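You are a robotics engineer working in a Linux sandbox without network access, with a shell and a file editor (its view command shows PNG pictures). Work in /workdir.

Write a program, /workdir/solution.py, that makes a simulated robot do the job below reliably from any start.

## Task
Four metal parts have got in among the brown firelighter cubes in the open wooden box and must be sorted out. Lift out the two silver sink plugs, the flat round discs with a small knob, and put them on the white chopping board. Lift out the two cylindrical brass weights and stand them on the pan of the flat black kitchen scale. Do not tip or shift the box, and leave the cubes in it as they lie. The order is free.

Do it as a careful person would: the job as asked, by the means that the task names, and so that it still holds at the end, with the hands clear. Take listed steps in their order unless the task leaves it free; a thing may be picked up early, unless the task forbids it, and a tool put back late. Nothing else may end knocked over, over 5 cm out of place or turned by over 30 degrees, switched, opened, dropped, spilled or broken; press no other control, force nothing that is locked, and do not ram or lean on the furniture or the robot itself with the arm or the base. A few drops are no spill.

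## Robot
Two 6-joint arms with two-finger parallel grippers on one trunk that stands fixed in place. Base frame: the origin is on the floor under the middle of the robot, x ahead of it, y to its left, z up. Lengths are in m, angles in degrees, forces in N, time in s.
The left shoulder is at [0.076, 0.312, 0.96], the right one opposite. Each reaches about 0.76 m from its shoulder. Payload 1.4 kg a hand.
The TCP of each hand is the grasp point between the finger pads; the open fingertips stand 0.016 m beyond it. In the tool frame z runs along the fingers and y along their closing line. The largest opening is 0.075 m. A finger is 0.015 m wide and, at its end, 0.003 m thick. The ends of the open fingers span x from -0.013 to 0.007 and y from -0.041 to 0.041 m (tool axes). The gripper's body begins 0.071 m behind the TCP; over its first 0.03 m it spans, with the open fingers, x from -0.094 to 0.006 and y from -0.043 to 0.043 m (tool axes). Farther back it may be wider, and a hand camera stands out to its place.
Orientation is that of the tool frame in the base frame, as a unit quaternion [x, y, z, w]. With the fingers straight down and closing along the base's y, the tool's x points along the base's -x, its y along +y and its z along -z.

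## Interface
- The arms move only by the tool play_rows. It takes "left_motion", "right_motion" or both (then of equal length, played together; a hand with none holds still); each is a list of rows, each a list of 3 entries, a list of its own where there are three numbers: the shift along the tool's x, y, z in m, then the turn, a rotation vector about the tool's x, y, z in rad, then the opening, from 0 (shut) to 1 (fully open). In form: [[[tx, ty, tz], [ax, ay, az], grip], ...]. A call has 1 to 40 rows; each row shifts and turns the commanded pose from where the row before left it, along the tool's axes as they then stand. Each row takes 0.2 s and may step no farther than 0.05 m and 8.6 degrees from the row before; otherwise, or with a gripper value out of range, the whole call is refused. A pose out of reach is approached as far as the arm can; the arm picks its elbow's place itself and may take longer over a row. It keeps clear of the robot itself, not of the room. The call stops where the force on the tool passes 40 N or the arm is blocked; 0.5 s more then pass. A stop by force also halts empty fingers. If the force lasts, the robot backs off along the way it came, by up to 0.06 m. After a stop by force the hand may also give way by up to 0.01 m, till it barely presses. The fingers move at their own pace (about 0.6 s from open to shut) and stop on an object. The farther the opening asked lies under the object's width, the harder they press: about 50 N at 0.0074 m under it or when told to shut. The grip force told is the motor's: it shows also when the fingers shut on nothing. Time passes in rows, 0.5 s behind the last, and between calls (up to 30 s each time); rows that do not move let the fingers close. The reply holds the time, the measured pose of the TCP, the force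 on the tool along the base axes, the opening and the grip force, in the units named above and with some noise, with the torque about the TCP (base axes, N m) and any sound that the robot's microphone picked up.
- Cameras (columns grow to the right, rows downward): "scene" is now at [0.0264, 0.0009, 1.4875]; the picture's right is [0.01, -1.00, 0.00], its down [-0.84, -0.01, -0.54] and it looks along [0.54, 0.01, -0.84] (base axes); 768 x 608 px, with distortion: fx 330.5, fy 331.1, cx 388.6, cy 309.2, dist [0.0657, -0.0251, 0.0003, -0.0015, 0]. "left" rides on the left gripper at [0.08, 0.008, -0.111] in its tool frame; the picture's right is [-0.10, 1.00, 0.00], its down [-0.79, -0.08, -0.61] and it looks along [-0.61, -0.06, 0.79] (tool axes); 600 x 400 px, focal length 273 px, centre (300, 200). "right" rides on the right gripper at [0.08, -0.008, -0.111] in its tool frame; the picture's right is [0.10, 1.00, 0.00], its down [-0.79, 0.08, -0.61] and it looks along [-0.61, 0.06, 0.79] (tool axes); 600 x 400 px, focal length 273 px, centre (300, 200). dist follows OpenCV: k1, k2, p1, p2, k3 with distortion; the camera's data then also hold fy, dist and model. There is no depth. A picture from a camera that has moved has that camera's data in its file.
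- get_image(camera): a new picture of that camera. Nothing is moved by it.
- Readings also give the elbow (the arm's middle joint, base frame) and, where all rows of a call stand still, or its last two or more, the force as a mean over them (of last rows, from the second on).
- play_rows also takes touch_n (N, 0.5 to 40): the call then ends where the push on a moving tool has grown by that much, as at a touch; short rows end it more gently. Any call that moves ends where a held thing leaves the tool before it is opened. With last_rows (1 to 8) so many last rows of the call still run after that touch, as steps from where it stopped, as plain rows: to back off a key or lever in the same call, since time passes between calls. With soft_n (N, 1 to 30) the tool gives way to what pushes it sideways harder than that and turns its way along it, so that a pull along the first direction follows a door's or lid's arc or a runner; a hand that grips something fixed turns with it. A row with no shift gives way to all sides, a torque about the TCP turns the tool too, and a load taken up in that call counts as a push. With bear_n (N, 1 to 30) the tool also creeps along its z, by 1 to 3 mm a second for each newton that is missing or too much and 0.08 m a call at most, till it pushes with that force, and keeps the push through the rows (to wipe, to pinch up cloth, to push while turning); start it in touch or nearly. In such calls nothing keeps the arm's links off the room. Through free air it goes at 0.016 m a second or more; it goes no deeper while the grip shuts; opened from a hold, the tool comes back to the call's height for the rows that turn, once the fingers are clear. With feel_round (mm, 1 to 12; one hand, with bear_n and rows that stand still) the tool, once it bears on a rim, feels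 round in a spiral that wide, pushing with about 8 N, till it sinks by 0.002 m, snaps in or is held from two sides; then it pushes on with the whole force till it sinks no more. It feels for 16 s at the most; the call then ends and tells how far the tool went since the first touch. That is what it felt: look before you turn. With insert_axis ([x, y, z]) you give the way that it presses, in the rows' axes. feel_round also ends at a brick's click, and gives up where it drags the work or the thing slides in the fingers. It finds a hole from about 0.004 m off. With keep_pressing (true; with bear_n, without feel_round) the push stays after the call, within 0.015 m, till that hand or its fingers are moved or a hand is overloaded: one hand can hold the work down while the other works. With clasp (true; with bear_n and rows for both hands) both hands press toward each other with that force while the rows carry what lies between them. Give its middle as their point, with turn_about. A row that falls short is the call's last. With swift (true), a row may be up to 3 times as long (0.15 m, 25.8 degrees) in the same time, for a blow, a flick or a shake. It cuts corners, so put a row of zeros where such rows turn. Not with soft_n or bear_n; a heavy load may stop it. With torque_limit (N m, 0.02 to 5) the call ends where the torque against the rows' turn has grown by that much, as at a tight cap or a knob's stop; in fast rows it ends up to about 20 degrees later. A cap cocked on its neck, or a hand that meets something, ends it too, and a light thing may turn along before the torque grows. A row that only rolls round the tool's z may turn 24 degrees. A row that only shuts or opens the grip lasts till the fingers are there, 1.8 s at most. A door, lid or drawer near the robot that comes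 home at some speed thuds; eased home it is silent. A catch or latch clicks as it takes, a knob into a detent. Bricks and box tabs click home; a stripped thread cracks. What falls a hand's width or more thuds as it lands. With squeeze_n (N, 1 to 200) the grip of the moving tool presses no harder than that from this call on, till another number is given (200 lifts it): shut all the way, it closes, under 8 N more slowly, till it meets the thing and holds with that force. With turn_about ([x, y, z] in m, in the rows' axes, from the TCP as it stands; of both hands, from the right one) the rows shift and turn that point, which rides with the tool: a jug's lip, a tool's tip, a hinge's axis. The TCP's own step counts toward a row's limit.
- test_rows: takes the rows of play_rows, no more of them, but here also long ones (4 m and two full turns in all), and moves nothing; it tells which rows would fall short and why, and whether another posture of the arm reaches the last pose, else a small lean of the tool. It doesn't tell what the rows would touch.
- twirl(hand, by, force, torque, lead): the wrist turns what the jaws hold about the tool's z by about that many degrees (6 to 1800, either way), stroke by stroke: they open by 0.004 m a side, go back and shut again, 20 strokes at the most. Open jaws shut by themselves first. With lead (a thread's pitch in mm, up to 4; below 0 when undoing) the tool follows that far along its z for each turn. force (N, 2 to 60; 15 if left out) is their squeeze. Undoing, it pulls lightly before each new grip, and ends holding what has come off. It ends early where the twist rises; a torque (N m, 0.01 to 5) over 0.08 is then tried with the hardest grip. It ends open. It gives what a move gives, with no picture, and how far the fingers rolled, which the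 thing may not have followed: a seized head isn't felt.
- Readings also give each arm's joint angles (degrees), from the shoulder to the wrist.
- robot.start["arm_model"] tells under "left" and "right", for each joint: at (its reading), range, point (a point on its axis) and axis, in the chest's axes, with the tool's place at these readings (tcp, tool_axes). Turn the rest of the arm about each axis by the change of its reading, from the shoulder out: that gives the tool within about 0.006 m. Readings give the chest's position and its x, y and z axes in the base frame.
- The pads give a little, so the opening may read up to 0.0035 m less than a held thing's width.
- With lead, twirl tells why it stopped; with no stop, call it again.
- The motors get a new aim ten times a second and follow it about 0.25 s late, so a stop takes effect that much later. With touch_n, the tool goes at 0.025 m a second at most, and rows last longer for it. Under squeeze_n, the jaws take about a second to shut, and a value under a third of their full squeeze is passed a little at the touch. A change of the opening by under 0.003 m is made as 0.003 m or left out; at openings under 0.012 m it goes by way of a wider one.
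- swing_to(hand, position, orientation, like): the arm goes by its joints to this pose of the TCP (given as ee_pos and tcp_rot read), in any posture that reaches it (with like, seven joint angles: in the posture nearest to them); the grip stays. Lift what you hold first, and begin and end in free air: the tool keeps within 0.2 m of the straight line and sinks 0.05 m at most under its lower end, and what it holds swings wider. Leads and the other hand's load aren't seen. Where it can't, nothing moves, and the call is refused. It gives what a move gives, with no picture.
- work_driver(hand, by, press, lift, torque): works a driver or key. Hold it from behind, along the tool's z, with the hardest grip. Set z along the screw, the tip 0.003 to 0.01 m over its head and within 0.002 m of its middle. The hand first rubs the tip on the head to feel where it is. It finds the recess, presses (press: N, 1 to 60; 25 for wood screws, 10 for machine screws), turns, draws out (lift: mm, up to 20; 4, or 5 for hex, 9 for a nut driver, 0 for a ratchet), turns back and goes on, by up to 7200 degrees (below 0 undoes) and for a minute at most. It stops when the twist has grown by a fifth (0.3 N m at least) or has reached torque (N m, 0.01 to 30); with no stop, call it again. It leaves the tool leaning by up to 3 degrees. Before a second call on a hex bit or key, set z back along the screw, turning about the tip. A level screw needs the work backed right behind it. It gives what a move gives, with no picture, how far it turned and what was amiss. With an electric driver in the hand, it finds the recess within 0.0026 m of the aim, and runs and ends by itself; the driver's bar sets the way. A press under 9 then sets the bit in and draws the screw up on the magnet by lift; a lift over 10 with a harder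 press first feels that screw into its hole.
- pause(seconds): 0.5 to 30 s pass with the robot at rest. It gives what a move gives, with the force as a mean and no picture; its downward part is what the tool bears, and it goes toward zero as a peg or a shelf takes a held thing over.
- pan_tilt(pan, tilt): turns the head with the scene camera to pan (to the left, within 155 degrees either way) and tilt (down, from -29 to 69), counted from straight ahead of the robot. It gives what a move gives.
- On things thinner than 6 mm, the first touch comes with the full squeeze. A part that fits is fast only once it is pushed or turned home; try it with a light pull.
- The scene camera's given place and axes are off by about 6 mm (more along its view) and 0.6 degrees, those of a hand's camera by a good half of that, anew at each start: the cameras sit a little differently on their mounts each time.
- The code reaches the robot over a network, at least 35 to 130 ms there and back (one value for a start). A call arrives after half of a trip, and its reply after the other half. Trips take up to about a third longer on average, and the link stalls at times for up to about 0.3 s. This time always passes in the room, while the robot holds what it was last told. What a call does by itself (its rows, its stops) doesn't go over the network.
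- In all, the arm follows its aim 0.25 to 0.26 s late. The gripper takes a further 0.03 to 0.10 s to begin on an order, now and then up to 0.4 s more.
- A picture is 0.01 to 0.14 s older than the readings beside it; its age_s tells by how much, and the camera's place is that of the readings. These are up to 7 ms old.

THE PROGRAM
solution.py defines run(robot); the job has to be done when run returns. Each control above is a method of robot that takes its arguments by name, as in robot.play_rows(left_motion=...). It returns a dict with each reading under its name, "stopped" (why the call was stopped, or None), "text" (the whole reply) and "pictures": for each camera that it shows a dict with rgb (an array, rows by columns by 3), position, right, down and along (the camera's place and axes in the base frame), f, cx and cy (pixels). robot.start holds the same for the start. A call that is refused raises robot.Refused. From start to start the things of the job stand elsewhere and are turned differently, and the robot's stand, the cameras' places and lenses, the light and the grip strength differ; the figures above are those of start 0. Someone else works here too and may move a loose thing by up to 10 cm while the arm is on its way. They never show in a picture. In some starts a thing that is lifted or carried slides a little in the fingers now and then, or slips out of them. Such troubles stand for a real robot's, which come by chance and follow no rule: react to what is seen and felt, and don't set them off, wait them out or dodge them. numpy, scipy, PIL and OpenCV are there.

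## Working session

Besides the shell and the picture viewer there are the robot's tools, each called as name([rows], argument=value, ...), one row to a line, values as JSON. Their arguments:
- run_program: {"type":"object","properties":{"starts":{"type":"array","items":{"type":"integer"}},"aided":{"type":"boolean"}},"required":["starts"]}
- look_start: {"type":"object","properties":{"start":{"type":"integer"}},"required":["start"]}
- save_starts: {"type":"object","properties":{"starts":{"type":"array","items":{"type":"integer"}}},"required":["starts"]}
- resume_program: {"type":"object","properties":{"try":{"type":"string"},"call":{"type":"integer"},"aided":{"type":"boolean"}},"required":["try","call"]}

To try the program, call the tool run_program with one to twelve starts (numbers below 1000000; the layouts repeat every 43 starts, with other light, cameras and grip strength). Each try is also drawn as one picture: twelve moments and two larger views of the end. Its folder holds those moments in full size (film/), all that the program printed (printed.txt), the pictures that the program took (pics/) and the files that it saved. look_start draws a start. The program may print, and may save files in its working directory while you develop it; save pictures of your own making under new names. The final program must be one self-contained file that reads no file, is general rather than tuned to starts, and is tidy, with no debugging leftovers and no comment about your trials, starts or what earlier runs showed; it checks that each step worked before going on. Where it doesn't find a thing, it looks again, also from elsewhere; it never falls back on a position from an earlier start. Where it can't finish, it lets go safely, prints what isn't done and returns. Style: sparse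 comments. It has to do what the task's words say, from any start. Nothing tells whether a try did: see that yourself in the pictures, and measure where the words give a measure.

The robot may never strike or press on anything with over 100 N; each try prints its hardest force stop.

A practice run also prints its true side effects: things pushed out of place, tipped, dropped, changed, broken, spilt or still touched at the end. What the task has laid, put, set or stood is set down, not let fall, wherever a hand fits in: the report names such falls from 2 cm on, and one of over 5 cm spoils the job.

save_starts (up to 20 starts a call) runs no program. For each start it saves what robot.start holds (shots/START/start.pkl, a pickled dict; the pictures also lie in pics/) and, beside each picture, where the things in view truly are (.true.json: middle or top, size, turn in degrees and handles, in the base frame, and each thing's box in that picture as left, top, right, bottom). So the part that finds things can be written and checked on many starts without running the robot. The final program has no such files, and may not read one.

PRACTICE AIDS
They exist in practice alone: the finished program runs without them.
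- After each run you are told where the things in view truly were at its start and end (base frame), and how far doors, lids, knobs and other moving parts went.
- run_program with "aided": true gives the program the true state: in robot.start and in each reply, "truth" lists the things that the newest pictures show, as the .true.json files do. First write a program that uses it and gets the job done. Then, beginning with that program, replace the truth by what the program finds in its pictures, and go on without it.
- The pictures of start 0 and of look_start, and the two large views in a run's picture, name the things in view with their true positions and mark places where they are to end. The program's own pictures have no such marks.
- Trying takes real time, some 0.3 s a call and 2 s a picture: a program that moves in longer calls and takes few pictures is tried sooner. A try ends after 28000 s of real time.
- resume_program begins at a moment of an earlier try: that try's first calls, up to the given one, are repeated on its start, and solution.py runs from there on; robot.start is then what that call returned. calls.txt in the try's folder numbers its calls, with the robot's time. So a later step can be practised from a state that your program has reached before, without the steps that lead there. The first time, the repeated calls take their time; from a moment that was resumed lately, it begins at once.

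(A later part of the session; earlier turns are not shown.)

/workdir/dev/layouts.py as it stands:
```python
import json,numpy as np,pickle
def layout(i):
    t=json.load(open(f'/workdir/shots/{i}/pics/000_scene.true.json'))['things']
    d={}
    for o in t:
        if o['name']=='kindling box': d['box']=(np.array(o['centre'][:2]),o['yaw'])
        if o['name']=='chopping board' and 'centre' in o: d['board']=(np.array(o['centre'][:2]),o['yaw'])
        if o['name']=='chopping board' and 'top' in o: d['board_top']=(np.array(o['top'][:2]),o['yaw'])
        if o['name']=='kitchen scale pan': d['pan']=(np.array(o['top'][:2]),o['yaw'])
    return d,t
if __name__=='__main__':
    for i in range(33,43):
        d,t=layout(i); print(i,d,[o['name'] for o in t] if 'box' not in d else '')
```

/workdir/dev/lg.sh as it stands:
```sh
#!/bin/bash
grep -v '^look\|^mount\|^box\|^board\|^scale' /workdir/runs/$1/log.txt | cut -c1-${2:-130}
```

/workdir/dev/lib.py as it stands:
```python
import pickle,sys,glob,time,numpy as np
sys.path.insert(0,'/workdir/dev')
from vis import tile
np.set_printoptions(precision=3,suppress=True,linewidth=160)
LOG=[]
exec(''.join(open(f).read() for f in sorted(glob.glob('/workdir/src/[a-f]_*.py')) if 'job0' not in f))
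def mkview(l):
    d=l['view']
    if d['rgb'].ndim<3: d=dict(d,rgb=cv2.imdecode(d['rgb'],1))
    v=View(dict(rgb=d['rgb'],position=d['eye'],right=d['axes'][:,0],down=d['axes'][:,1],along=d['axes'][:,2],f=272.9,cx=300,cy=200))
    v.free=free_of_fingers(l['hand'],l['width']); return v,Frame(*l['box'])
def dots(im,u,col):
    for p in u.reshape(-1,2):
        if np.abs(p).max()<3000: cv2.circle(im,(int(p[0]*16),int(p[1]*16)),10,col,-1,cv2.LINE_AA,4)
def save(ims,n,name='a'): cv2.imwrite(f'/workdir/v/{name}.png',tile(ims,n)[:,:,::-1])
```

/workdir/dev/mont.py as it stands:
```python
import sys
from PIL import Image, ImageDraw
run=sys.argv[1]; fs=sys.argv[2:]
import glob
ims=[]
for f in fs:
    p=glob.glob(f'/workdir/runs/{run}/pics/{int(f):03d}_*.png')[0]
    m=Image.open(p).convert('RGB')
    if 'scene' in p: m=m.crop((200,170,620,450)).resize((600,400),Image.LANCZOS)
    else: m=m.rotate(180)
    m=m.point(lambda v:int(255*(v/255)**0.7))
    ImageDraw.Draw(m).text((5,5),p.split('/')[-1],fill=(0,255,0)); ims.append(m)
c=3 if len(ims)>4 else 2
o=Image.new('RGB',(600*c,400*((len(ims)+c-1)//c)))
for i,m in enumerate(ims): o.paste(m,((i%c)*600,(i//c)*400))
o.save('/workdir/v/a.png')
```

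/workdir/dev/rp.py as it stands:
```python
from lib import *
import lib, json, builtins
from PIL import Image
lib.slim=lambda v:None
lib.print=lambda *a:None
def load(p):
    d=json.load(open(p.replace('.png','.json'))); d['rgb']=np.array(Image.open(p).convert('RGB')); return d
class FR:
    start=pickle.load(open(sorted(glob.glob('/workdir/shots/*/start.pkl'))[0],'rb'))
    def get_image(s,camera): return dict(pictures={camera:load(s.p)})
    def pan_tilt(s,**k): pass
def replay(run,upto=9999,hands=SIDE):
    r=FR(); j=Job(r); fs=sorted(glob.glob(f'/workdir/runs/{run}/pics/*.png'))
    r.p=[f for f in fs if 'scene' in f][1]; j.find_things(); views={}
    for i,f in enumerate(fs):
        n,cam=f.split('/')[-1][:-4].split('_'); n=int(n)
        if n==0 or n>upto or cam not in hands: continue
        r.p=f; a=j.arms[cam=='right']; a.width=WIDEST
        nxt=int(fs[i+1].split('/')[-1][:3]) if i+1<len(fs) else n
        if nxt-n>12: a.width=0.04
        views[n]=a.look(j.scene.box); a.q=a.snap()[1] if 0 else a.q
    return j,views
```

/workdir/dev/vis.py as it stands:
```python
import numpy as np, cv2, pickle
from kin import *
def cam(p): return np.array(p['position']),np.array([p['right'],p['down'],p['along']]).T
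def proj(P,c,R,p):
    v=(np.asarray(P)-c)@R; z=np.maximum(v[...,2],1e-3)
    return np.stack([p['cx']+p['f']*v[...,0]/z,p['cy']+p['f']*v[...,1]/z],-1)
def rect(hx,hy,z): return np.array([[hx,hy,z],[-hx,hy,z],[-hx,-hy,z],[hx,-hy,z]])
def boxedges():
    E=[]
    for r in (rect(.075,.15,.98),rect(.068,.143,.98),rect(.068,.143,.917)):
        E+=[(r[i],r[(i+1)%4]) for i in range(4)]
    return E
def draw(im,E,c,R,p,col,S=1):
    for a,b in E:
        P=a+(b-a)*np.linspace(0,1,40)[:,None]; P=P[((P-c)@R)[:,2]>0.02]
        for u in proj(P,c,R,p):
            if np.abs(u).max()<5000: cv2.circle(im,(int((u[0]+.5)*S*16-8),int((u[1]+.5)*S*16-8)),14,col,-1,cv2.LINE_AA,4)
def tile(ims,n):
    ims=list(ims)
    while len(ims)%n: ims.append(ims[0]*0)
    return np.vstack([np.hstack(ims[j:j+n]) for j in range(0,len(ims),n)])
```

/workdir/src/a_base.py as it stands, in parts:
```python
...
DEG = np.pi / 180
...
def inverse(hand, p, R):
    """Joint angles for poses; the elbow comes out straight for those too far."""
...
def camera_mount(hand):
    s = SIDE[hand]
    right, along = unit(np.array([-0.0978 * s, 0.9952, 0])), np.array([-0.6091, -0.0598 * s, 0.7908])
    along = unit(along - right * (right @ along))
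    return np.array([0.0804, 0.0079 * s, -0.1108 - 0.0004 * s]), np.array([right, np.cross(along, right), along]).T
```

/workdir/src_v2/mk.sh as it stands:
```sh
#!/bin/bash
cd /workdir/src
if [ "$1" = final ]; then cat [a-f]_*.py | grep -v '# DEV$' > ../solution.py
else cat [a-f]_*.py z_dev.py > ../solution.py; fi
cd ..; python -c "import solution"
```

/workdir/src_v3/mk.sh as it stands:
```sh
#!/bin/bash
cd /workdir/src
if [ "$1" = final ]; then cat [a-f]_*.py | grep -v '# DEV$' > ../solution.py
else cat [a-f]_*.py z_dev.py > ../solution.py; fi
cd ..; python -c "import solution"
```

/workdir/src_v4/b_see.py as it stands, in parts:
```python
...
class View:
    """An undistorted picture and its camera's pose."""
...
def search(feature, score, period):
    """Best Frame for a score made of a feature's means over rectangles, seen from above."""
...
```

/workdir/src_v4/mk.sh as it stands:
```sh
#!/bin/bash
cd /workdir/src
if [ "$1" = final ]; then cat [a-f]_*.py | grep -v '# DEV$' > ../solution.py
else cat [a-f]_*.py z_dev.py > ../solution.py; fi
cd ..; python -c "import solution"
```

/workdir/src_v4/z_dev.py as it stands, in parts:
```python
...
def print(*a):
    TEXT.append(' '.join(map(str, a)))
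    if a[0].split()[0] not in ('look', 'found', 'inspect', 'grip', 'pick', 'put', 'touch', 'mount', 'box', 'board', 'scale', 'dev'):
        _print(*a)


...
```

```bash
cd /workdir; ls runs/053_start241/film; python3 dev/mont.py 053_start241 31 37 56 60 63 89; cat > dev/t90.py <<'EOF'
from rp import *
run=sys.argv[1]
for f in sorted(glob.glob(f'/workdir/runs/{run}/pics/*_right.png')):
    d=load(f); v=View(d); eye,axes=camera_mount('right'); R=v.axes@axes.T; p=v.eye-R@eye
    print(f[-13:-4],p.round(3),(inverse('right',p,R)/DEG).round(0))
EOF
cd dev; python3 t90.py 053_start241
```

```text
00_0s.png
01_17s.png
02_65s.png
03_102s.png
04_131s.png
05_193s.png
06_236s.png
07_301s.png
08_360s.png
09_496s.png
10_552s.png
11_630s.png
000_right [ 0.243 -0.467  1.032] [-36.   2.  91.  86.  91. -36.]
022_right [ 0.464 -0.109  1.126] [25. 22. 48. 71. 91.  1.]
024_right [ 0.532 -0.103  1.07 ] [ 20.  11.  91.  17.  77. -19.]
027_right [ 0.45  -0.034  1.118] [ 38.  22.  55.  62. 110.  34.]
031_right [ 0.475 -0.071  1.079] [30. 21. 63. 56. 96.  8.]
037_right [ 0.547 -0.056  1.039] [ 32.  48.  28.  70. 118.  42.]
060_right [ 0.465 -0.036  1.121] [26. 25. 51. 61. 73. 13.]
063_right [ 0.499 -0.051  1.082] [31. 28. 54. 56. 99. 14.]
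065_right [ 0.49  -0.057  1.096] [ 33.  30.  45.  65. 103.   3.]
080_right [ 0.561 -0.113  1.101] [ 13.  26.  60.  42.  56. -30.]
083_right [ 0.461 -0.102  1.113] [23. 25. 47. 75. 87. 29.]
085_right [ 0.487 -0.169  1.115] [  7.   8.  80.  44.  55. -33.]
089_right [ 0.456 -0.068  1.087] [32. 20. 61. 61. 98. 12.]
095_right [ 0.521 -0.055  1.053] [ 30.  43.  32.  73. 108.  44.]
155_right [ 0.442 -0.278  1.077] [-14.  -5. 104.  32.  45.  -7.]
159_right [ 0.485 -0.042  1.094] [24. 15. 77. 34. 70.  5.]
164_right [0.524 0.01  1.086] [ 40.  25.  69.  27. 116.  21.]
220_right [ 0.567 -0.179  1.103] [  6.  29.  53.  52.  59. -27.]
270_right [ 0.475 -0.074  1.085] [20. 22. 64. 55. 64. -2.]
272_right [ 0.463 -0.164  1.146] [ 12.  14.  57.  70.  63. -46.]
274_right [ 0.57  -0.115  1.105] [ 12.  21.  72.  29.  51. -47.]
278_right [ 0.531 -0.104  1.092] [ 18.  16.  76.  33.  74. -13.]
281_right [0.501 0.007 1.109] [ 32.  29.  51.  50.  78. -15.]
283_right [ 0.53  -0.113  1.091] [ 15.   5. 106.  -2.  59. -42.]
288_right [0.508 0.129 1.06 ] [ 45.  51.  26.  51. 104.  34.]
347_right [ 0.54 -0.35  1.09] [-15.   5.  98.  15.  51. -44.]
```

View /workdir/v/a.png

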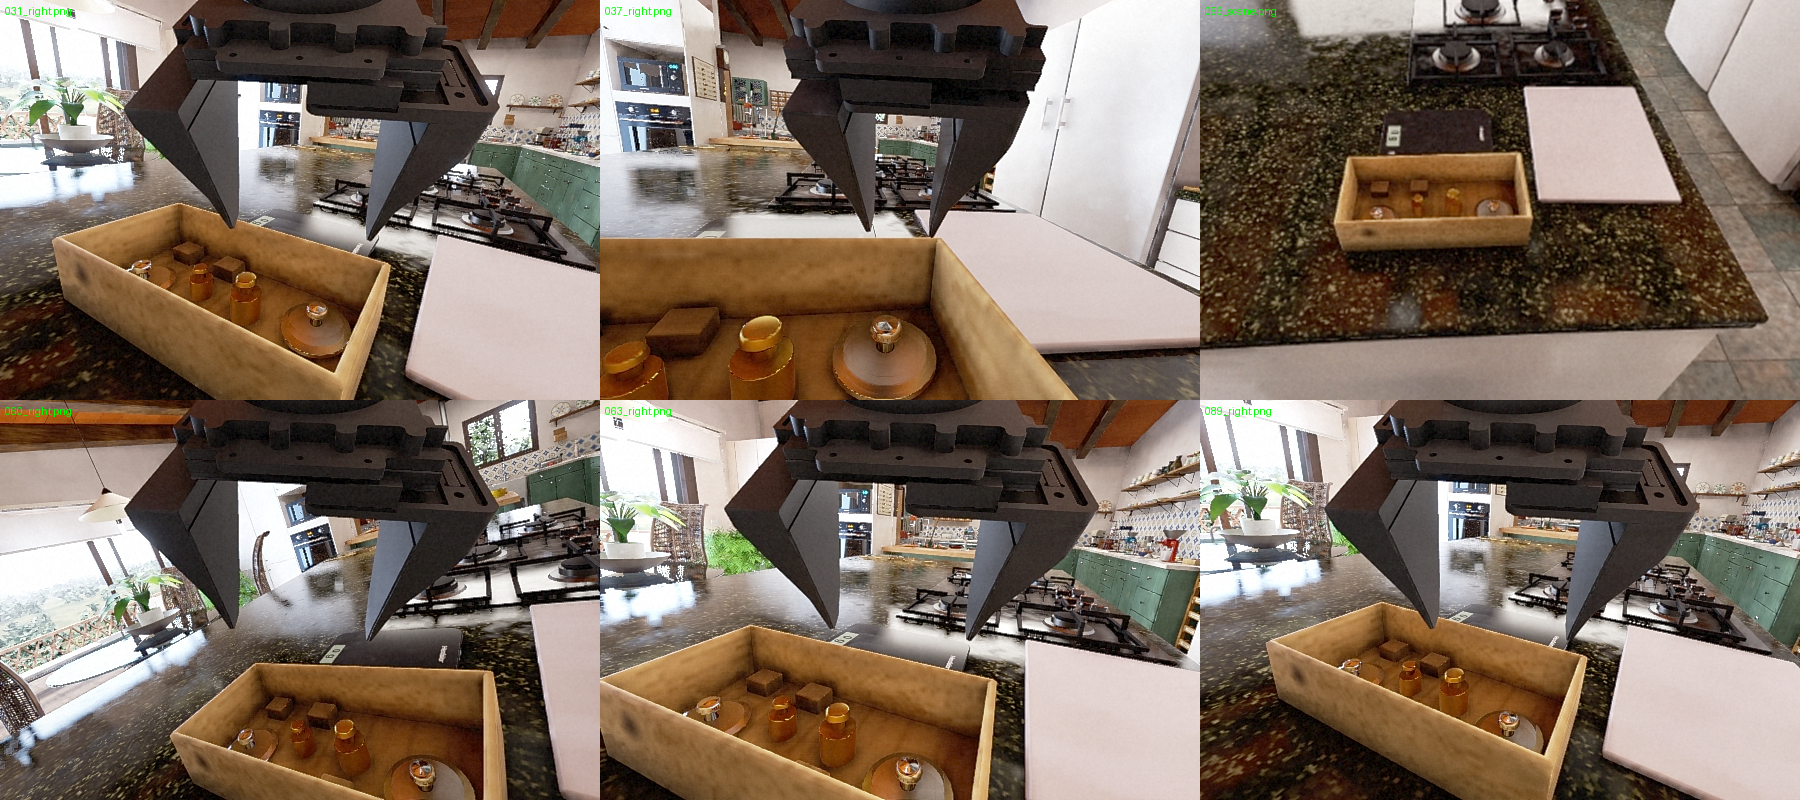

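```bash
cd /workdir; cp -r src src_v5; cp solution.py src_v5/solution_final.py; cat src/z_dev.py; cat dev/t86.py; src/mk.sh
```

```text
LOG, STEPS, TEXT, REPLIES = [], [], [], []
_print = print


def print(*a):
    TEXT.append(' '.join(map(str, a)))
    if a[0].split()[0] not in ('look', 'found', 'inspect', 'grip', 'pick', 'put', 'touch', 'mount', 'box', 'board', 'scale', 'dev'):
        _print(*a)


def slim(v):
    return dict(rgb=v.rgb.astype(np.uint8), eye=v.eye, axes=v.axes, f=v.f, centre=v.centre)


_run = run


def run(robot):
    import pickle, traceback
    try:
        _run(robot)
    except Exception:
        print('dev', traceback.format_exc()); _print(traceback.format_exc().splitlines()[-1][:150])
    out = [dict(l, box=l['box'] and (l['box'].origin, l['box'].yaw)) for l in LOG]
    pickle.dump(dict(looks=out, steps=STEPS), open('log.pkl', 'wb'))
    pickle.dump(REPLIES, open('replies.pkl', 'wb'))
    open('log.txt', 'w').write('\n'.join(TEXT) + '\n')
import pickle,sys,re
import numpy as np
run=sys.argv[1]
L=pickle.load(open(f'/workdir/runs/{run}/log.pkl','rb')); Rp=pickle.load(open(f'/workdir/runs/{run}/replies.pkl','rb'))
sys.path.insert(0,'/workdir/dev')
from lib import forward
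a,b=int(sys.argv[2]),int(sys.argv[3])
txt={n:t for n,h,t in Rp}
for i,(hand,q,cmd,got,miss,hold) in enumerate(L['steps']):
    if a<=i<b:
        t=txt.get(i,''); f=re.search(hand+r'_wrist_force: (\[.*?\])',t)
        print(i,hand[0],(forward(hand,q)[0]*1000).round(),'miss',(miss*1000).round(1),'cmd-got',((forward(hand,cmd)[0]-forward(hand,got)[0])*1000).round(),'H' if hold else '',f and f.group(1))
```

run_program(starts=[241], aided=true)

```text
start 241: the program ran to its end; ended at 874 s after 501 calls; force stops 1, the hardest at 40 N; side effects: weight100 tipped; picture: runs/054_start241/film.png
truly, at the start (base frame, m): plug middle [0.515, 0.128, 0.93], turned 90.0 degrees; chopping board top [0.72, -0.285, 0.919], turned 90.0 degrees; plug middle [0.555, -0.068, 0.93], turned 90.0 degrees; two hundred gram weight middle [0.535, 0.0, 0.94], turned 90.0 degrees; kitchen scale pan top [0.725, 0.012, 0.928], turned 180.0 degrees; hundred gram weight middle [0.535, 0.06, 0.935], turned 90.0 degrees; firelighter cube middle [0.58, 0.13, 0.926], turned 90.0 degrees; kindling box middle [0.535, 0.03, 0.945], turned -180.0 degrees; firelighter cube middle [0.58, 0.06, 0.926], turned 90.0 degrees
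truly, at the end (base frame, m): plug middle [0.717, -0.336, 0.932], turned 70.0 degrees; chopping board top [0.72, -0.285, 0.919], turned 90.0 degrees; plug middle [0.614, -0.271, 0.932], turned 107.0 degrees; two hundred gram weight middle [0.697, 0.04, 0.951], turned 84.0 degrees; kitchen scale pan top [0.725, 0.012, 0.928], turned 180.0 degrees; hundred gram weight middle [0.856, -0.202, 0.931], turned -169.0 degrees
truly, parts that move: kitchen scale tare button slides from 0 (shut) to 2 (open) mm: -0 at the start, -0 to -0 on the way, -0 at the end; island chest top drawer slides from 0 (shut) to 440 (open) mm: 0 at the start, 0 to 0 on the way, 0 at the end
The plug has to be tried again: the right arm stopped: stopped in row 1 (right hand): the force on the tool passed its limit at 40 N (the readings are from after the stop); the commanded pose is now the measured one.
The plug has to be tried again: the hand is off its course.
The small weight has to be tried again: the right arm stopped: stopped in row 2 (right hand): the held thing left the tool; the commanded pose is now the measured one.
The small weight has to be tried again: the hand is off its course.
The small weight has to be tried again: there is no room for the hand.
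The small weight has to be tried again: it is not in the fingers.
Not done: a small weight is not on the scale.
```

```bash
cd /workdir; bash dev/lg.sh 054_start241 150 | head -120; python3 dev/t86.py 054_start241 0 30
```

```text
dev park left [-1. -1. -5.] [-0.4  1.  -0.1]
dev park right [-1.  1. -6.] [0.8 1.3 0.2]
dev changes []
dev park left [-0. -1.  0.] [-0.3  0.2  0.2]
found plug 6 0.19 [ 19. -98. 917.]
found plug 6 0.18 [-21.   97.5 917. ]
found fallen 0.17 [-19.9  97.5 915.9] [-0.01 -0.    1.  ]
found large weight 6 0.24 [  1.  -29.5 917. ]
found small weight 6 0.22 [  1.   29.5 917. ]
found plug 1 0.25 [ 17.5 -97.5 917. ]
pick plug right (0.018, 0) 32 11 [-1.5  0.5  0. ]
The plug has to be tried again: the right arm stopped: stopped in row 1 (right hand): the force on the tool passed its limit at 40 N (the readings are
dev park right [-3. -1. -0.] [ 0.9 -0.8 -0.1]
dev changes [[21.0, -102.0], [-17.0, -121.0], [-17.0, -85.0]]
found plug 1 0.06 [ 23.3 -78.5 917. ]
found plug 3 0.13 [ -4.5 -99.7 917. ]
found plug 1 0.14 [ -10.  -102.8  917. ]
pick plug right (0.018, 0) 32 11 [-5.5 -3.   0. ]
The plug has to be tried again: the hand is off its course.
dev park right [-2. -1. -0.] [ 1.2 -1.   0.2]
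dev changes []
found plug 1 0.22 [ -10.5 -102.3  917. ]
found plug 1 0.24 [ -10.5 -102.3  917. ]
pick plug right (0.018, 0) 32 11 [ 0. -0.  0.]
grip [ 0.3  0.2 -0.4] 0.0191 [-0.2 -1.6  0.1]
put right 32 11 [ 0.607 -0.281  0.919  0.     0.     1.   ]
touch [-0.   0.1 -1.2] 11.6
dev park right [-2. -0.  0.] [ 0.7 -1.2  0.3]
dev changes [[60.0, -293.0], [-8.0, -105.0]]
found plug 1 0.2 [  75.3 -304.1  919. ]
dev park right [ 0. -1.  3.] [ 0.3 -2.1  0.8]
found large weight 1 0.26 [ 5.00e-01 -2.95e+01  9.17e+02]
pick large weight left (0.044, 0) 56 11 [-0.5 -0.   0. ]
grip [-0.6  0.2 -0.3] 0.0196 [-0.7  0.  -1.6]
put left 58 10 [0.691 0.038 0.928 0.    0.    1.   ]
touch [ 4.1 -1.4 -2.8] 7.4
dev park left [ 4. -0.  2.] [ 0.2 -0.4  0.2]
dev changes [[184.0, 12.0], [-6.0, -30.0]]
found large weight 1 0.16 [162.    7.2 928. ]
dev park left [ 3. -0.  2.] [-0.2 -0.2 -0.5]
found small weight 1 0.22 [ -1.   28.5 917. ]
pick small weight right (0.037, 0) 54 11 [-2. -1.  0.]
grip [-0.9 -0.5 -0.2] 0.0149 [-0.4 -1.   0.1]
The small weight has to be tried again: the right arm stopped: stopped in row 2 (right hand): the held thing left the tool; the commanded pose is now 
dev park right [-1.  0.  2.] [-0.1  0.1  0.1]
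dev changes [[-1.0, 31.0], [-15.0, -2.0]]
dev park left [ 6. -0.  3.] [ 0.2 -0.4 -0.8]
found small weight 6 0.08 [ -5.  10. 917.]
found fallen 0.24 [ -2.3  21.4 929.7] [-0.19 -0.98  0.07]
found plug 1 0.16 [-20.   99.5 917. ]
pick plug right (0.018, 0) 38 11 [1. 2. 0.]
grip [ 0.1 -0.9  0. ] 0.0208 [-0.  -1.   0.7]
put right 48 11 [ 0.709 -0.341  0.919  0.     0.     1.   ]
touch [ 1.4 -0.   3.3] 4.4
dev park right [ 2. -0.  3.] [-0.3 -0.2  0.7]
dev changes [[164.0, -355.0], [-9.0, 98.0]]
found plug 1 0.18 [ 177.6 -365.2  919. ]
found small weight 3 0.07 [ -3.2  10.8 917. ]
found fallen 0.25 [ -2.   23.  928.8] [-0.2  -0.98  0.04]
pick small weight right (0.033999999999999996, 0) 67 11 [ 0.2  1.6 -1.4]
The small weight has to be tried again: the hand is off its course.
dev park right [-1.  1.  1.] [0.4 0.4 0. ]
dev changes []
found small weight 3 0.09 [ -5.5   9.4 917. ]
found fallen 0.27 [-5.000e-01  2.120e+01  9.288e+02] [-0.19 -0.98  0.  ]
dev park left [ 3. -2.  1.] [-0.5  0.3 -0.4]
found small weight 3 0.09 [ -4.4   9.6 917. ]
found fallen 0.23 [-4.000e-01  2.520e+01  9.288e+02] [-0.24 -0.97 -0.  ]
The small weight has to be tried again: there is no room for the hand.
dev park right [ 2. -2.  2.] [-0.4 -0.1  0.7]
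dev changes []
found small weight 3 0.09 [ -7.6  11.1 917. ]
found fallen 0.27 [ -1.5  21.5 929.2] [-0.22 -0.98  0.  ]
dev park left [ 4. -1.  3.] [-0.2 -0.3 -1. ]
found small weight 3 0.08 [-5.30e+00 -1.00e-01  9.17e+02]
found fallen 0.21 [  1.   22.3 928.7] [-0.32 -0.95  0.07]
pick small weight right (0.018, -90) 90 11 [0.8 1.3 0.7]
grip [-0.3 -0.2  0.8] 0.036 [-0.5 -0.3  0.3]
put right 91 10 [ 0.711 -0.226  0.931  0.    -1.     0.   ]
touch [3.1 0.3 2.1] 4.6
dev park right [ 2. -1.  6.] [-0.6 -0.   0.4]
dev changes [[159.0, -260.0], [-11.0, 7.0]]
found small weight 3 0.15 [ 170.4 -256.6  919. ]
found fallen 0.29 [ 175.  -246.9  930.8] [-0.14 -0.99  0.01]
found small weight 3 0.12 [ 170.4 -255.3  919. ]
found fallen 0.26 [ 171.8 -246.7  931.2] [-0.03 -1.   -0.02]
pick small weight right (0.033999999999999996, 0) 68 11 [-1.1  0.1 -0.2]
grip [ 0.3 -0.1 -0.1] 0.0 [0.8 0.1 2.5]
The small weight has to be tried again: it is not in the fingers.
dev park right [ 1. -0.  3.] [-0.2 -0.1  0.2]
dev changes [[308.0, -227.0], [159.0, -260.0]]
found small weight 3 0.01 [ 175.3 -248.1  919. ]
found fallen 0.02 [ 201.4 -227.9  931. ] [-0.68 -0.73  0.  ]
found small weight 3 0.09 [ 323.7 -224.2  919. ]
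found fallen 0.18 [ 318.8 -214.8  930.8] [ 0.18 -0.98  0.01]
dev park right [2. 0. 0.] [-0.3  0.3  0.9]
dev changes []
found small weight 3 0.08 [ 312.2 -226.1  919. ]
found fallen 0.17 [ 294.8 -234.5  931.8] [ 0.92  0.39 -0.01]
dev park right [ 3. -1.  6.] [-0.7 -0.5  1. ]
dev park left [ 0. -1.  2.] [-0.4  0.2 -0.3]
found small weight 6 0.02 [-44.5 -21.5 917. ]
found fallen 0.1 [ 44.1  12.8 928.9] [ 0.12  0.99 -0.01]
dev park right [-0.  0.  3.] [0.  0.3 0.2]
Not done: a small weight is not on the scale.
0 r [ 545.  -56. 1045.] miss [-1.5 -0.1  9.1] cmd-got [ 2.  0. -2.]  [1.1, 0.8, 1.1]
1 r [ 545.  -56. 1045.] miss [0.6 0.4 4.6] cmd-got [ 1. -0. -3.]  [-8.7, -6.7, -6.3]
2 r [ 547.  -54. 1049.] miss [ -7.2  -4.8 -24.7] cmd-got [ 5.  4. 20.]  [-24.9, -16.6, -16.7]
3 r [ 549.  -53. 1013.] miss [ 6.   3.8 17.6] cmd-got [ 0. -0. -4.]  [-5.9, -3.1, -3.7]
4 r [ 548.  -54. 1037.] miss [ 2.6  1.3 10.7] cmd-got [-0. -0. -7.]  [5.9, 3.4, 2.8]
5 r [ 547.  -54. 1049.] miss [-5.  -3.5 -5.3] cmd-got [ 3.  2. -8.]  [-14.5, -9.1, -9.1]
6 r [ 547.  -54. 1049.] miss [ -8.8  -5.6 -34.2] cmd-got [2. 2. 4.]  [0.0, -0.4, -1.9]
7 r [ 521.  -60. 1047.] miss [ 0.7 -0.3 19.3] cmd-got [  0.   1. -13.]  [-5.4, -3.7, -4.6]
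8 r [ 521.  -60. 1047.] miss [-0.9 -0.6  4.4] cmd-got [  1.   1. -10.]  [2.9, 1.6, 1.5]
9 r [ 523.  -58. 1047.] miss [8.2 4.3 9.8] cmd-got [ -7.  -4. -19.]  [-6.8, -4.6, -5.5]
10 r [ 523.  -58. 1047.] miss [8.6 4.9 3.9] cmd-got [-13.  -7. -19.]  [3.3, 0.7, -1.1]
11 r [ 523.  -58. 1047.] miss [12.1  7.7  4.6] cmd-got [-21. -13. -23.]  [-9.9, -9.0, -9.4]
12 r [ 523.  -58. 1047.] miss [10.8  6.2 -3.1] cmd-got [-22. -13. -15.]  [-19.5, -14.1, -15.9]
13 r [ 520.  -58. 1047.] miss [ 0.5 -0.4 20. ] cmd-got [  0.   1. -14.]  [-7.8, -5.7, -5.4]
14 r [ 520.  -58. 1047.] miss [-0.9 -0.2  8.3] cmd-got [  1.   1. -14.]  [-1.2, -1.5, -1.3]
15 r [ 520.  -58. 1046.] miss [-1.1  0.   3.7] cmd-got [  2.   1. -14.]  [-1.9, -2.6, 0.0]
16 r [ 521.  -57. 1034.] miss [ 0.7  1.2 -2. ] cmd-got [  0.  -1. -11.]  [7.3, 5.3, 3.8]
17 r [ 521.  -57. 1022.] miss [ 0.5  0.  -7.8] cmd-got [-0. -1. -3.]  [7.0, 5.6, 4.0]
18 r [ 521.  -57. 1010.] miss [ 0.3 -0.  -2.5] cmd-got [-0. -1. -4.]  [5.8, 5.3, 3.4]
19 r [522. -57. 998.] miss [-1.  -0.3 -1.9] cmd-got [ 0. -0. -3.]  [-6.2, -4.5, -4.6]
20 r [522. -57. 986.] miss [-0.3 -0.2 -0. ] cmd-got [ 0. -0. -4.]  [5.0, 4.0, 2.3]
21 r [522. -57. 976.] miss [ 0.4  0.  -0.4] cmd-got [-0. -1. -4.]  [6.6, 4.5, 2.4]
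22 r [522. -56. 968.] miss [ 0.8  0.1 -0.1] cmd-got [-1. -1. -4.]  [4.5, 4.4, 2.7]
23 r [522. -56. 962.] miss [0.4 0.6 3.3] cmd-got [-1. -1. -7.]  [3.1, 3.2, 1.6]
24 r [522. -56. 958.] miss [0.4 0.4 0.5] cmd-got [-1. -1. -6.]  [5.1, 2.6, 2.4]
25 r [523. -56. 955.] miss [ 0.3  0.3 -0.2] cmd-got [-2. -2. -6.]  [8.7, 6.7, 3.5]
26 r [523. -56. 955.] miss [ 0.3  0.2 -0.4] cmd-got [-2. -2. -6.]  [5.7, 3.9, 2.5]
27 r [522. -56. 958.] miss [-1.1 -2.3 -2.7] cmd-got [-1.  1. -3.] H [-0.5, -0.7, -2.7]
28 r [522. -56. 962.] miss [-0.6 -0.3  1.9] cmd-got [-0.  0. -6.] H [-7.0, -6.4, -5.0]
29 r [522. -56. 968.] miss [-0.1 -0.6  1.8] cmd-got [-0.  1. -7.] H [-3.2, -1.8, -3.0]
```

View /workdir/runs/054_start241/film.png

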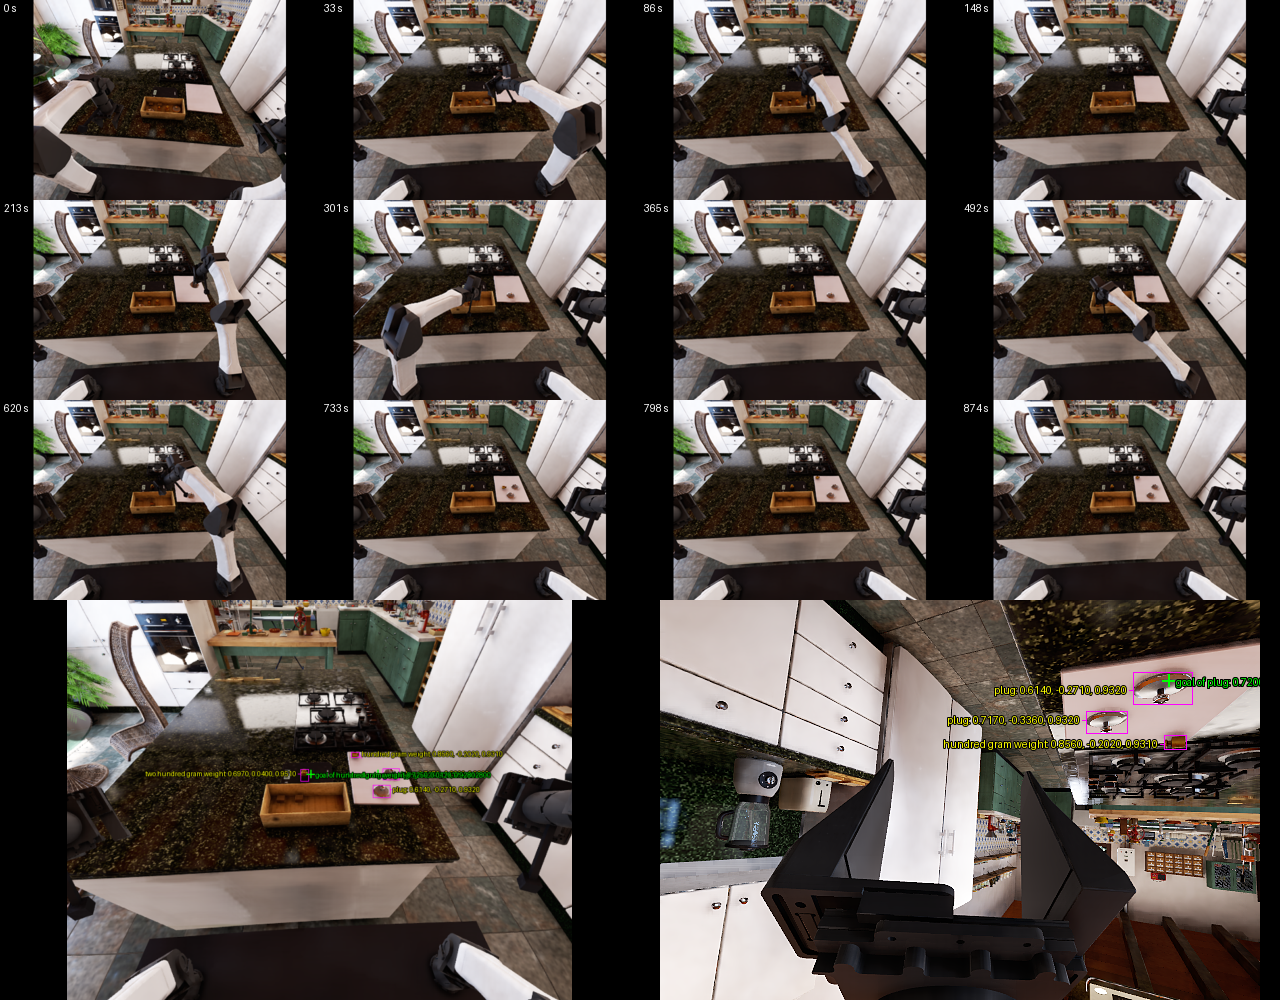

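```bash
cd /workdir/runs; for d in $(ls -d 0[3-5]*_start* ); do if grep -q "held thing left\|slipped" $d/printed.txt && ! grep -q "TEST DROP" $d/printed.txt; then echo "$d: $(grep 'held thing left\|slipped' $d/printed.txt | sed 's/The \(.*\) has to.*/\1/' | tr '\n' ',') | n=$(grep -c 'tried again' $d/printed.txt) $(grep 'Not done' $d/printed.txt | tr '\n' ' ')"; fi; done; echo; ls -d 0[3-5]*_start* | wc -l; grep -l "force on the tool" 0[3-5]*/printed.txt | tr '\n' ' '; echo; grep -l "off its course" 0[3-5]*/printed.txt | tr '\n' ' '
```

```text
033_start61: plug, | n=1 Not done: a plug is not on the board. 
034_start73: plug, | n=3 Not done: a plug is not on the board. 
034_start74: plug,Looking round was cut short: the right arm stopped: stopped in row 1 (right hand): the held thing left the tool; the commanded pose is now the measured one., | n=2 
034_start75: small weight, | n=2 
045_start205: plug, | n=2 Not done: a plug is not on the board. 
047_start210: small weight, | n=2 
047_start213: plug, | n=2 
047_start214: small weight, | n=6 
047_start215: plug, | n=1 Not done: a plug is not on the board. Not done: a plug is not on the board. 
047_start218: small weight, | n=1 
048_start222: large weight,small weight, | n=2 Not done: a large weight is not on the scale. 
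048_start223: plug, | n=1 
048_start228: small weight, | n=2 Not done: a small weight is not on the scale. 
048_start230: plug, | n=2 
053_start237: large weight, | n=2 
053_start241: small weight, | n=2 
054_start241: small weight, | n=6 Not done: a small weight is not on the scale. 

87
053_start241/printed.txt 054_start241/printed.txt 
047_start212/printed.txt 054_start241/printed.txt 
```

```bash
cd /workdir/dev; cat lib.py t20.py t85.py exp7.py; nproc
```

```text
import pickle,sys,glob,time,numpy as np
sys.path.insert(0,'/workdir/dev')
from vis import tile
np.set_printoptions(precision=3,suppress=True,linewidth=160)
LOG=[]
exec(''.join(open(f).read() for f in sorted(glob.glob('/workdir/src/[a-f]_*.py')) if 'job0' not in f))
def mkview(l):
    d=l['view']
    if d['rgb'].ndim<3: d=dict(d,rgb=cv2.imdecode(d['rgb'],1))
    v=View(dict(rgb=d['rgb'],position=d['eye'],right=d['axes'][:,0],down=d['axes'][:,1],along=d['axes'][:,2],f=272.9,cx=300,cy=200))
    v.free=free_of_fingers(l['hand'],l['width']); return v,Frame(*l['box'])
def dots(im,u,col):
    for p in u.reshape(-1,2):
        if np.abs(p).max()<3000: cv2.circle(im,(int(p[0]*16),int(p[1]*16)),10,col,-1,cv2.LINE_AA,4)
def save(ims,n,name='a'): cv2.imwrite(f'/workdir/v/{name}.png',tile(ims,n)[:,:,::-1])
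from lib import *
from layouts import layout
class Fake:
    start={h+k:v for h in SIDE for k,v in (('_tcp_rot',[0,1,0,0]),('_ee_pos',[.3,.3*SIDE[h],1.03]),('_width',.075))}
def scene(i):
    d,t=layout(i); a=d['pan'][1]*DEG; o=d['pan'][0]-rz(a)[:2,:2]@[-.19,.018]; s=Scene()
    s.box=Frame(o,a); s.scale=Frame(s.box.world(np.array([-.19,0,0])),a); s.board=Frame(d['board_top'][0],(d['board_top'][1]-3)*DEG)
    for p,xy in zip(s.parts,((.02,-.098),(-.02,.098),(0,.03),(0,-.03))): p.foot=s.box.world(np.r_[xy,FLOOR]); p.axis=UP; p.seen=True
    s.stands=[(p.foot,p.kind) for p in s.parts]
    return s
arms=[Arm(Fake,h) for h in SIDE]
if __name__=='__main__':
  for i in map(int,sys.argv[1:]):
    s=scene(i); t0=time.time(); line=f'{i:2d}'
    for p,n in zip(s.parts,('p1','p2','H','L')):
        line+=f' |{n}'
        for a in arms:
            g=p.kind.grips[0]
            picks=s.ways(a,p,g,p.foot[None],np.zeros(1)); puts=s.ways(a,p,g,*s.goal_spots(p.kind))
            c,pi,pu=best_pair(p.kind,picks,puts)
            if np.isfinite(c): line+=f' {a.hand[0]}{c:.1f}({pi.tilt/DEG:.0f}/{pu.tilt/DEG:.0f} {pi.gap*1000:.0f}/{pu.gap*1000:.0f})'
            else: line+=f' {a.hand[0]}-{"P" if picks else ""}{"U" if puts else ""}'
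    print(line,round(time.time()-t0,1),flush=True)
import sys,glob
OLD=sys.argv[1]=='old'
from t20 import *
import lib
if OLD:
    exec(''.join(open(f).read() for f in sorted(glob.glob('/workdir/src_v3/[a-f]_*.py'))),globals())
    def scene(i):
        d,t=layout(i); a=d['pan'][1]*DEG; o=d['pan'][0]-rz(a)[:2,:2]@[-.19,.018]; s=Scene()
        s.box=Frame(o,a); s.scale=Frame(s.box.world(np.array([-.19,0,0])),a); s.board=Frame(d['board_top'][0],(d['board_top'][1]-3)*DEG)
        for p,xy in zip(s.parts,((.02,-.098),(-.02,.098),(0,.03),(0,-.03))): p.foot=s.box.world(np.r_[xy,FLOOR]); p.axis=UP; p.seen=True
        return s
    arms=[Arm(Fake,h) for h in SIDE]
for i in range(43):
    s=scene(i); s.stands=[]; line=f'{i:2d}'
    for _ in range(7):
        plans=[(*s.plan(arms,p),p) for p in s.parts if not s.done(p)]
        if not plans: break
        c,w,spot,p=min(plans,key=first)
        if w is None: line+=' STUCK'; break
        if p.foot[2]==FLOOR: s.stands.append((p.foot,p.kind))
        goal=(s.goal_spots(p.kind if OLD else p) if spot is None else (spot[None],0.0))
        u=min(s.ways(w.arm,p,w.grip,*goal,w.angle),key=lambda u:u.cost+lean_cost(p.kind,w.angle,u))
        route=u.spot[:3]+np.linspace(0,1,40)[:,None]*(p.foot-u.spot[:3])*[1,1,0]
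        over=np.where(outside(s.box.local(route),BOX)>0,s.from_others(route,p),1).min()<p.kind.radius*0.6
        line+=f" {'pPHL'[s.parts.index(p)]}{w.arm.hand[0]}{c:.1f}{'r' if spot is not None else ''}{'*' if over else ''}"
        p.foot,p.laid=u.spot[:3],True
    print(line,flush=True)


# ---- development only: begin with parts lying about; their rough places are seeded from the truth
_find_things7, _next_move7 = Job.find_things, Job.next_move


def truth7(robot):
    return [t for t in robot.get_image(camera='scene').get('truth') or [] if 'centre' in t and ('plug' in t['name'] or 'weight' in t['name'])]


def find7(self):
    _find_things7(self)
    scene = self.scene
    points = scene.floor_places(0.04)
    for arm in self.arms:
        self.survey(arm, points, 2)
    self.park()
    free = list(scene.parts)
    for t in truth7(self.robot):
        kind = PLUG if 'plug' in t['name'] else HEAVY if 'two' in t['name'] else LIGHT
        part = [p for p in free if p.kind is kind][0]
        free.remove(part)
        c = np.array(t['centre'])
        part.foot, part.axis, part.dropped, part.laid = np.r_[c[:2], scene.ground(c)], UP, t['tilt'] > 3, t['tilt'] < 3
    for p in free:
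        p.dropped = True


def next7(self):
    print('dev truth', [(t['name'][:4], t['centre'], t['tilt']) for t in truth7(self.robot)])
    print('dev parts', [(p.kind.name[:5], round(float(p.seen), 2), None if p.foot is None else (p.middle.round(3).tolist(), p.axis.round(2).tolist())) for p in self.scene.parts])
    return _next_move7(self)


def unfold7(self):
    self.set_width(WIDEST)
    self.park()


Job.find_things, Job.next_move, Arm.unfold = find7, next7, unfold7
2
```

```bash
cd /workdir/dev; cat > t91.py <<'EOF'
import pickle,sys,re,glob,os
import numpy as np
from scipy.spatial.transform import Rotation
for d in sorted(glob.glob('/workdir/runs/0[3-5]*')):
    if not os.path.exists(d+'/replies.pkl'): continue
    Rp=pickle.load(open(d+'/replies.pkl','rb')); last={}
    for i,(n,h,t) in enumerate(Rp):
        g=lambda k,t=t:eval(re.search(h+'_'+k+r': (\[.*?\]|[-\d.]+)',t).group(1))
        try: f,w=g('finger_force'),g('width')
        except Exception: continue
        if f>5 and last.get(h,(0,0))[0]<=5:
            R=Rotation.from_quat(g('tcp_rot')).as_matrix(); inc=np.degrees(np.arcsin(abs(R[2,1])))
            if inc>12 or abs(R[2,0])<0.1 or R[2,0]>0:
                nxt=[ (re.search(h+r'_width: ([-\d.]+)',x[2]).group(1)) for x in Rp[i+1:i+7:5] if x[1]==h and h+'_width' in x[2]]
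                print(d[-12:],h[0],'incl',round(inc),'tilt',round(np.degrees(np.arccos(-R[2,2]))),'open',last[h][1],'->',w,nxt,np.round(g('ee_pos'),3))
        last[h]=(f,w)
EOF
python3 t91.py | awk '$4>9' | cut -c1-130 | tail -60
```

```text
/033_start61 r incl 15 tilt 43 open 0.0329 -> 0.0204 ['0.0204', '0.02'] [0.512 0.122 0.955]
/034_start75 l incl 27 tilt 27 open 0.0286 -> 0.0148 ['0.0148', '0.0148'] [ 0.454 -0.025  0.942]
/036_start61 r incl 15 tilt 43 open 0.0326 -> 0.0204 ['0.0204', '0.02'] [0.513 0.124 0.955]
/036_start61 r incl 14 tilt 41 open 0.0218 -> 0.02 ['0.02', '0.02'] [0.509 0.118 0.962]
/037_start61 r incl 21 tilt 44 open 0.0333 -> 0.0204 ['0.0204', '0.0204'] [0.513 0.12  0.959]
/039_start61 r incl 46 tilt 65 open 0.0274 -> 0.0059 ['0.0059', '0.0059'] [ 0.538 -0.173  0.958]
/040_start73 r incl 19 tilt 55 open 0.0331 -> 0.0197 ['0.0197', '0.0197'] [0.513 0.185 0.97 ]
/041_start16 l incl 49 tilt 58 open 0.0274 -> 0.0062 ['0.0062', '0.0062'] [ 0.391 -0.126  0.974]
/041_start16 l incl 34 tilt 34 open 0.0283 -> 0.0143 ['0.0143', '0.0143'] [0.637 0.083 0.97 ]
/042_start21 l incl 15 tilt 41 open 0.037 -> 0.0231 ['0.0231', '0.0231'] [0.651 0.157 0.938]
/043_start21 l incl 39 tilt 46 open 0.0286 -> 0.0 ['0.0279', '0.0279'] [0.677 0.151 0.937]
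/043_start21 l incl 15 tilt 53 open 0.044 -> 0.0231 ['0.0442', '0.0442'] [0.666 0.2   0.935]
/044_start17 r incl 17 tilt 47 open 0.0281 -> 0.0144 ['0.0144', '0.0144'] [0.506 0.124 0.946]
049_start228 l incl 54 tilt 56 open 0.028 -> 0.0148 ['0.0148', '0.0148'] [ 0.617 -0.086  0.94 ]
/052_start11 l incl 14 tilt 15 open 0.0324 -> 0.0196 ['0.0196', '0.0196'] [0.496 0.01  0.939]
/052_start11 r incl 16 tilt 18 open 0.0368 -> 0.0232 ['0.0232', '0.0232'] [0.442 0.063 0.944]
/052_start11 r incl 19 tilt 26 open 0.0352 -> 0.0 ['0.0', '0.0752'] [ 0.562 -0.259  1.044]
/052_start11 r incl 67 tilt 68 open 0.028 -> 0.0 ['0.028', '0.028'] [ 0.494 -0.399  0.955]
/052_start11 r incl 62 tilt 65 open 0.0288 -> 0.0 ['0.028', '0.028'] [ 0.514 -0.391  0.957]
/052_start11 r incl 35 tilt 43 open 0.028 -> 0.0 ['0.028', '0.028'] [ 0.533 -0.388  0.952]
/052_start11 r incl 39 tilt 40 open 0.0288 -> 0.0 ['0.028', '0.028'] [ 0.551 -0.406  0.95 ]
/052_start11 r incl 31 tilt 38 open 0.0368 -> 0.0232 ['0.0232', '0.0232'] [ 0.627 -0.253  0.947]
/052_start40 r incl 20 tilt 42 open 0.0325 -> 0.0198 ['0.0198', '0.0198'] [0.459 0.087 0.953]
/052_start40 l incl 44 tilt 48 open 0.0276 -> 0.0062 ['0.0062', '0.0062'] [ 0.463 -0.149  0.971]
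/052_start40 r incl 53 tilt 54 open 0.0322 -> 0.0 ['0.0329', '0.0329'] [0.595 0.01  0.959]
/052_start40 r incl 21 tilt 24 open 0.044 -> 0.0298 ['0.0298', '0.0298'] [ 0.626 -0.188  0.945]
054_start241 r incl 17 tilt 45 open 0.0327 -> 0.0208 ['0.0208', '0.0207'] [0.507 0.14  0.966]
054_start241 r incl 14 tilt 35 open 0.0489 -> 0.036 ['0.0358', '0.0358'] [0.526 0.05  0.955]
054_start241 r incl 46 tilt 50 open 0.0283 -> 0.0 ['0.0281', '0.0281'] [ 0.703 -0.25   0.964]
```

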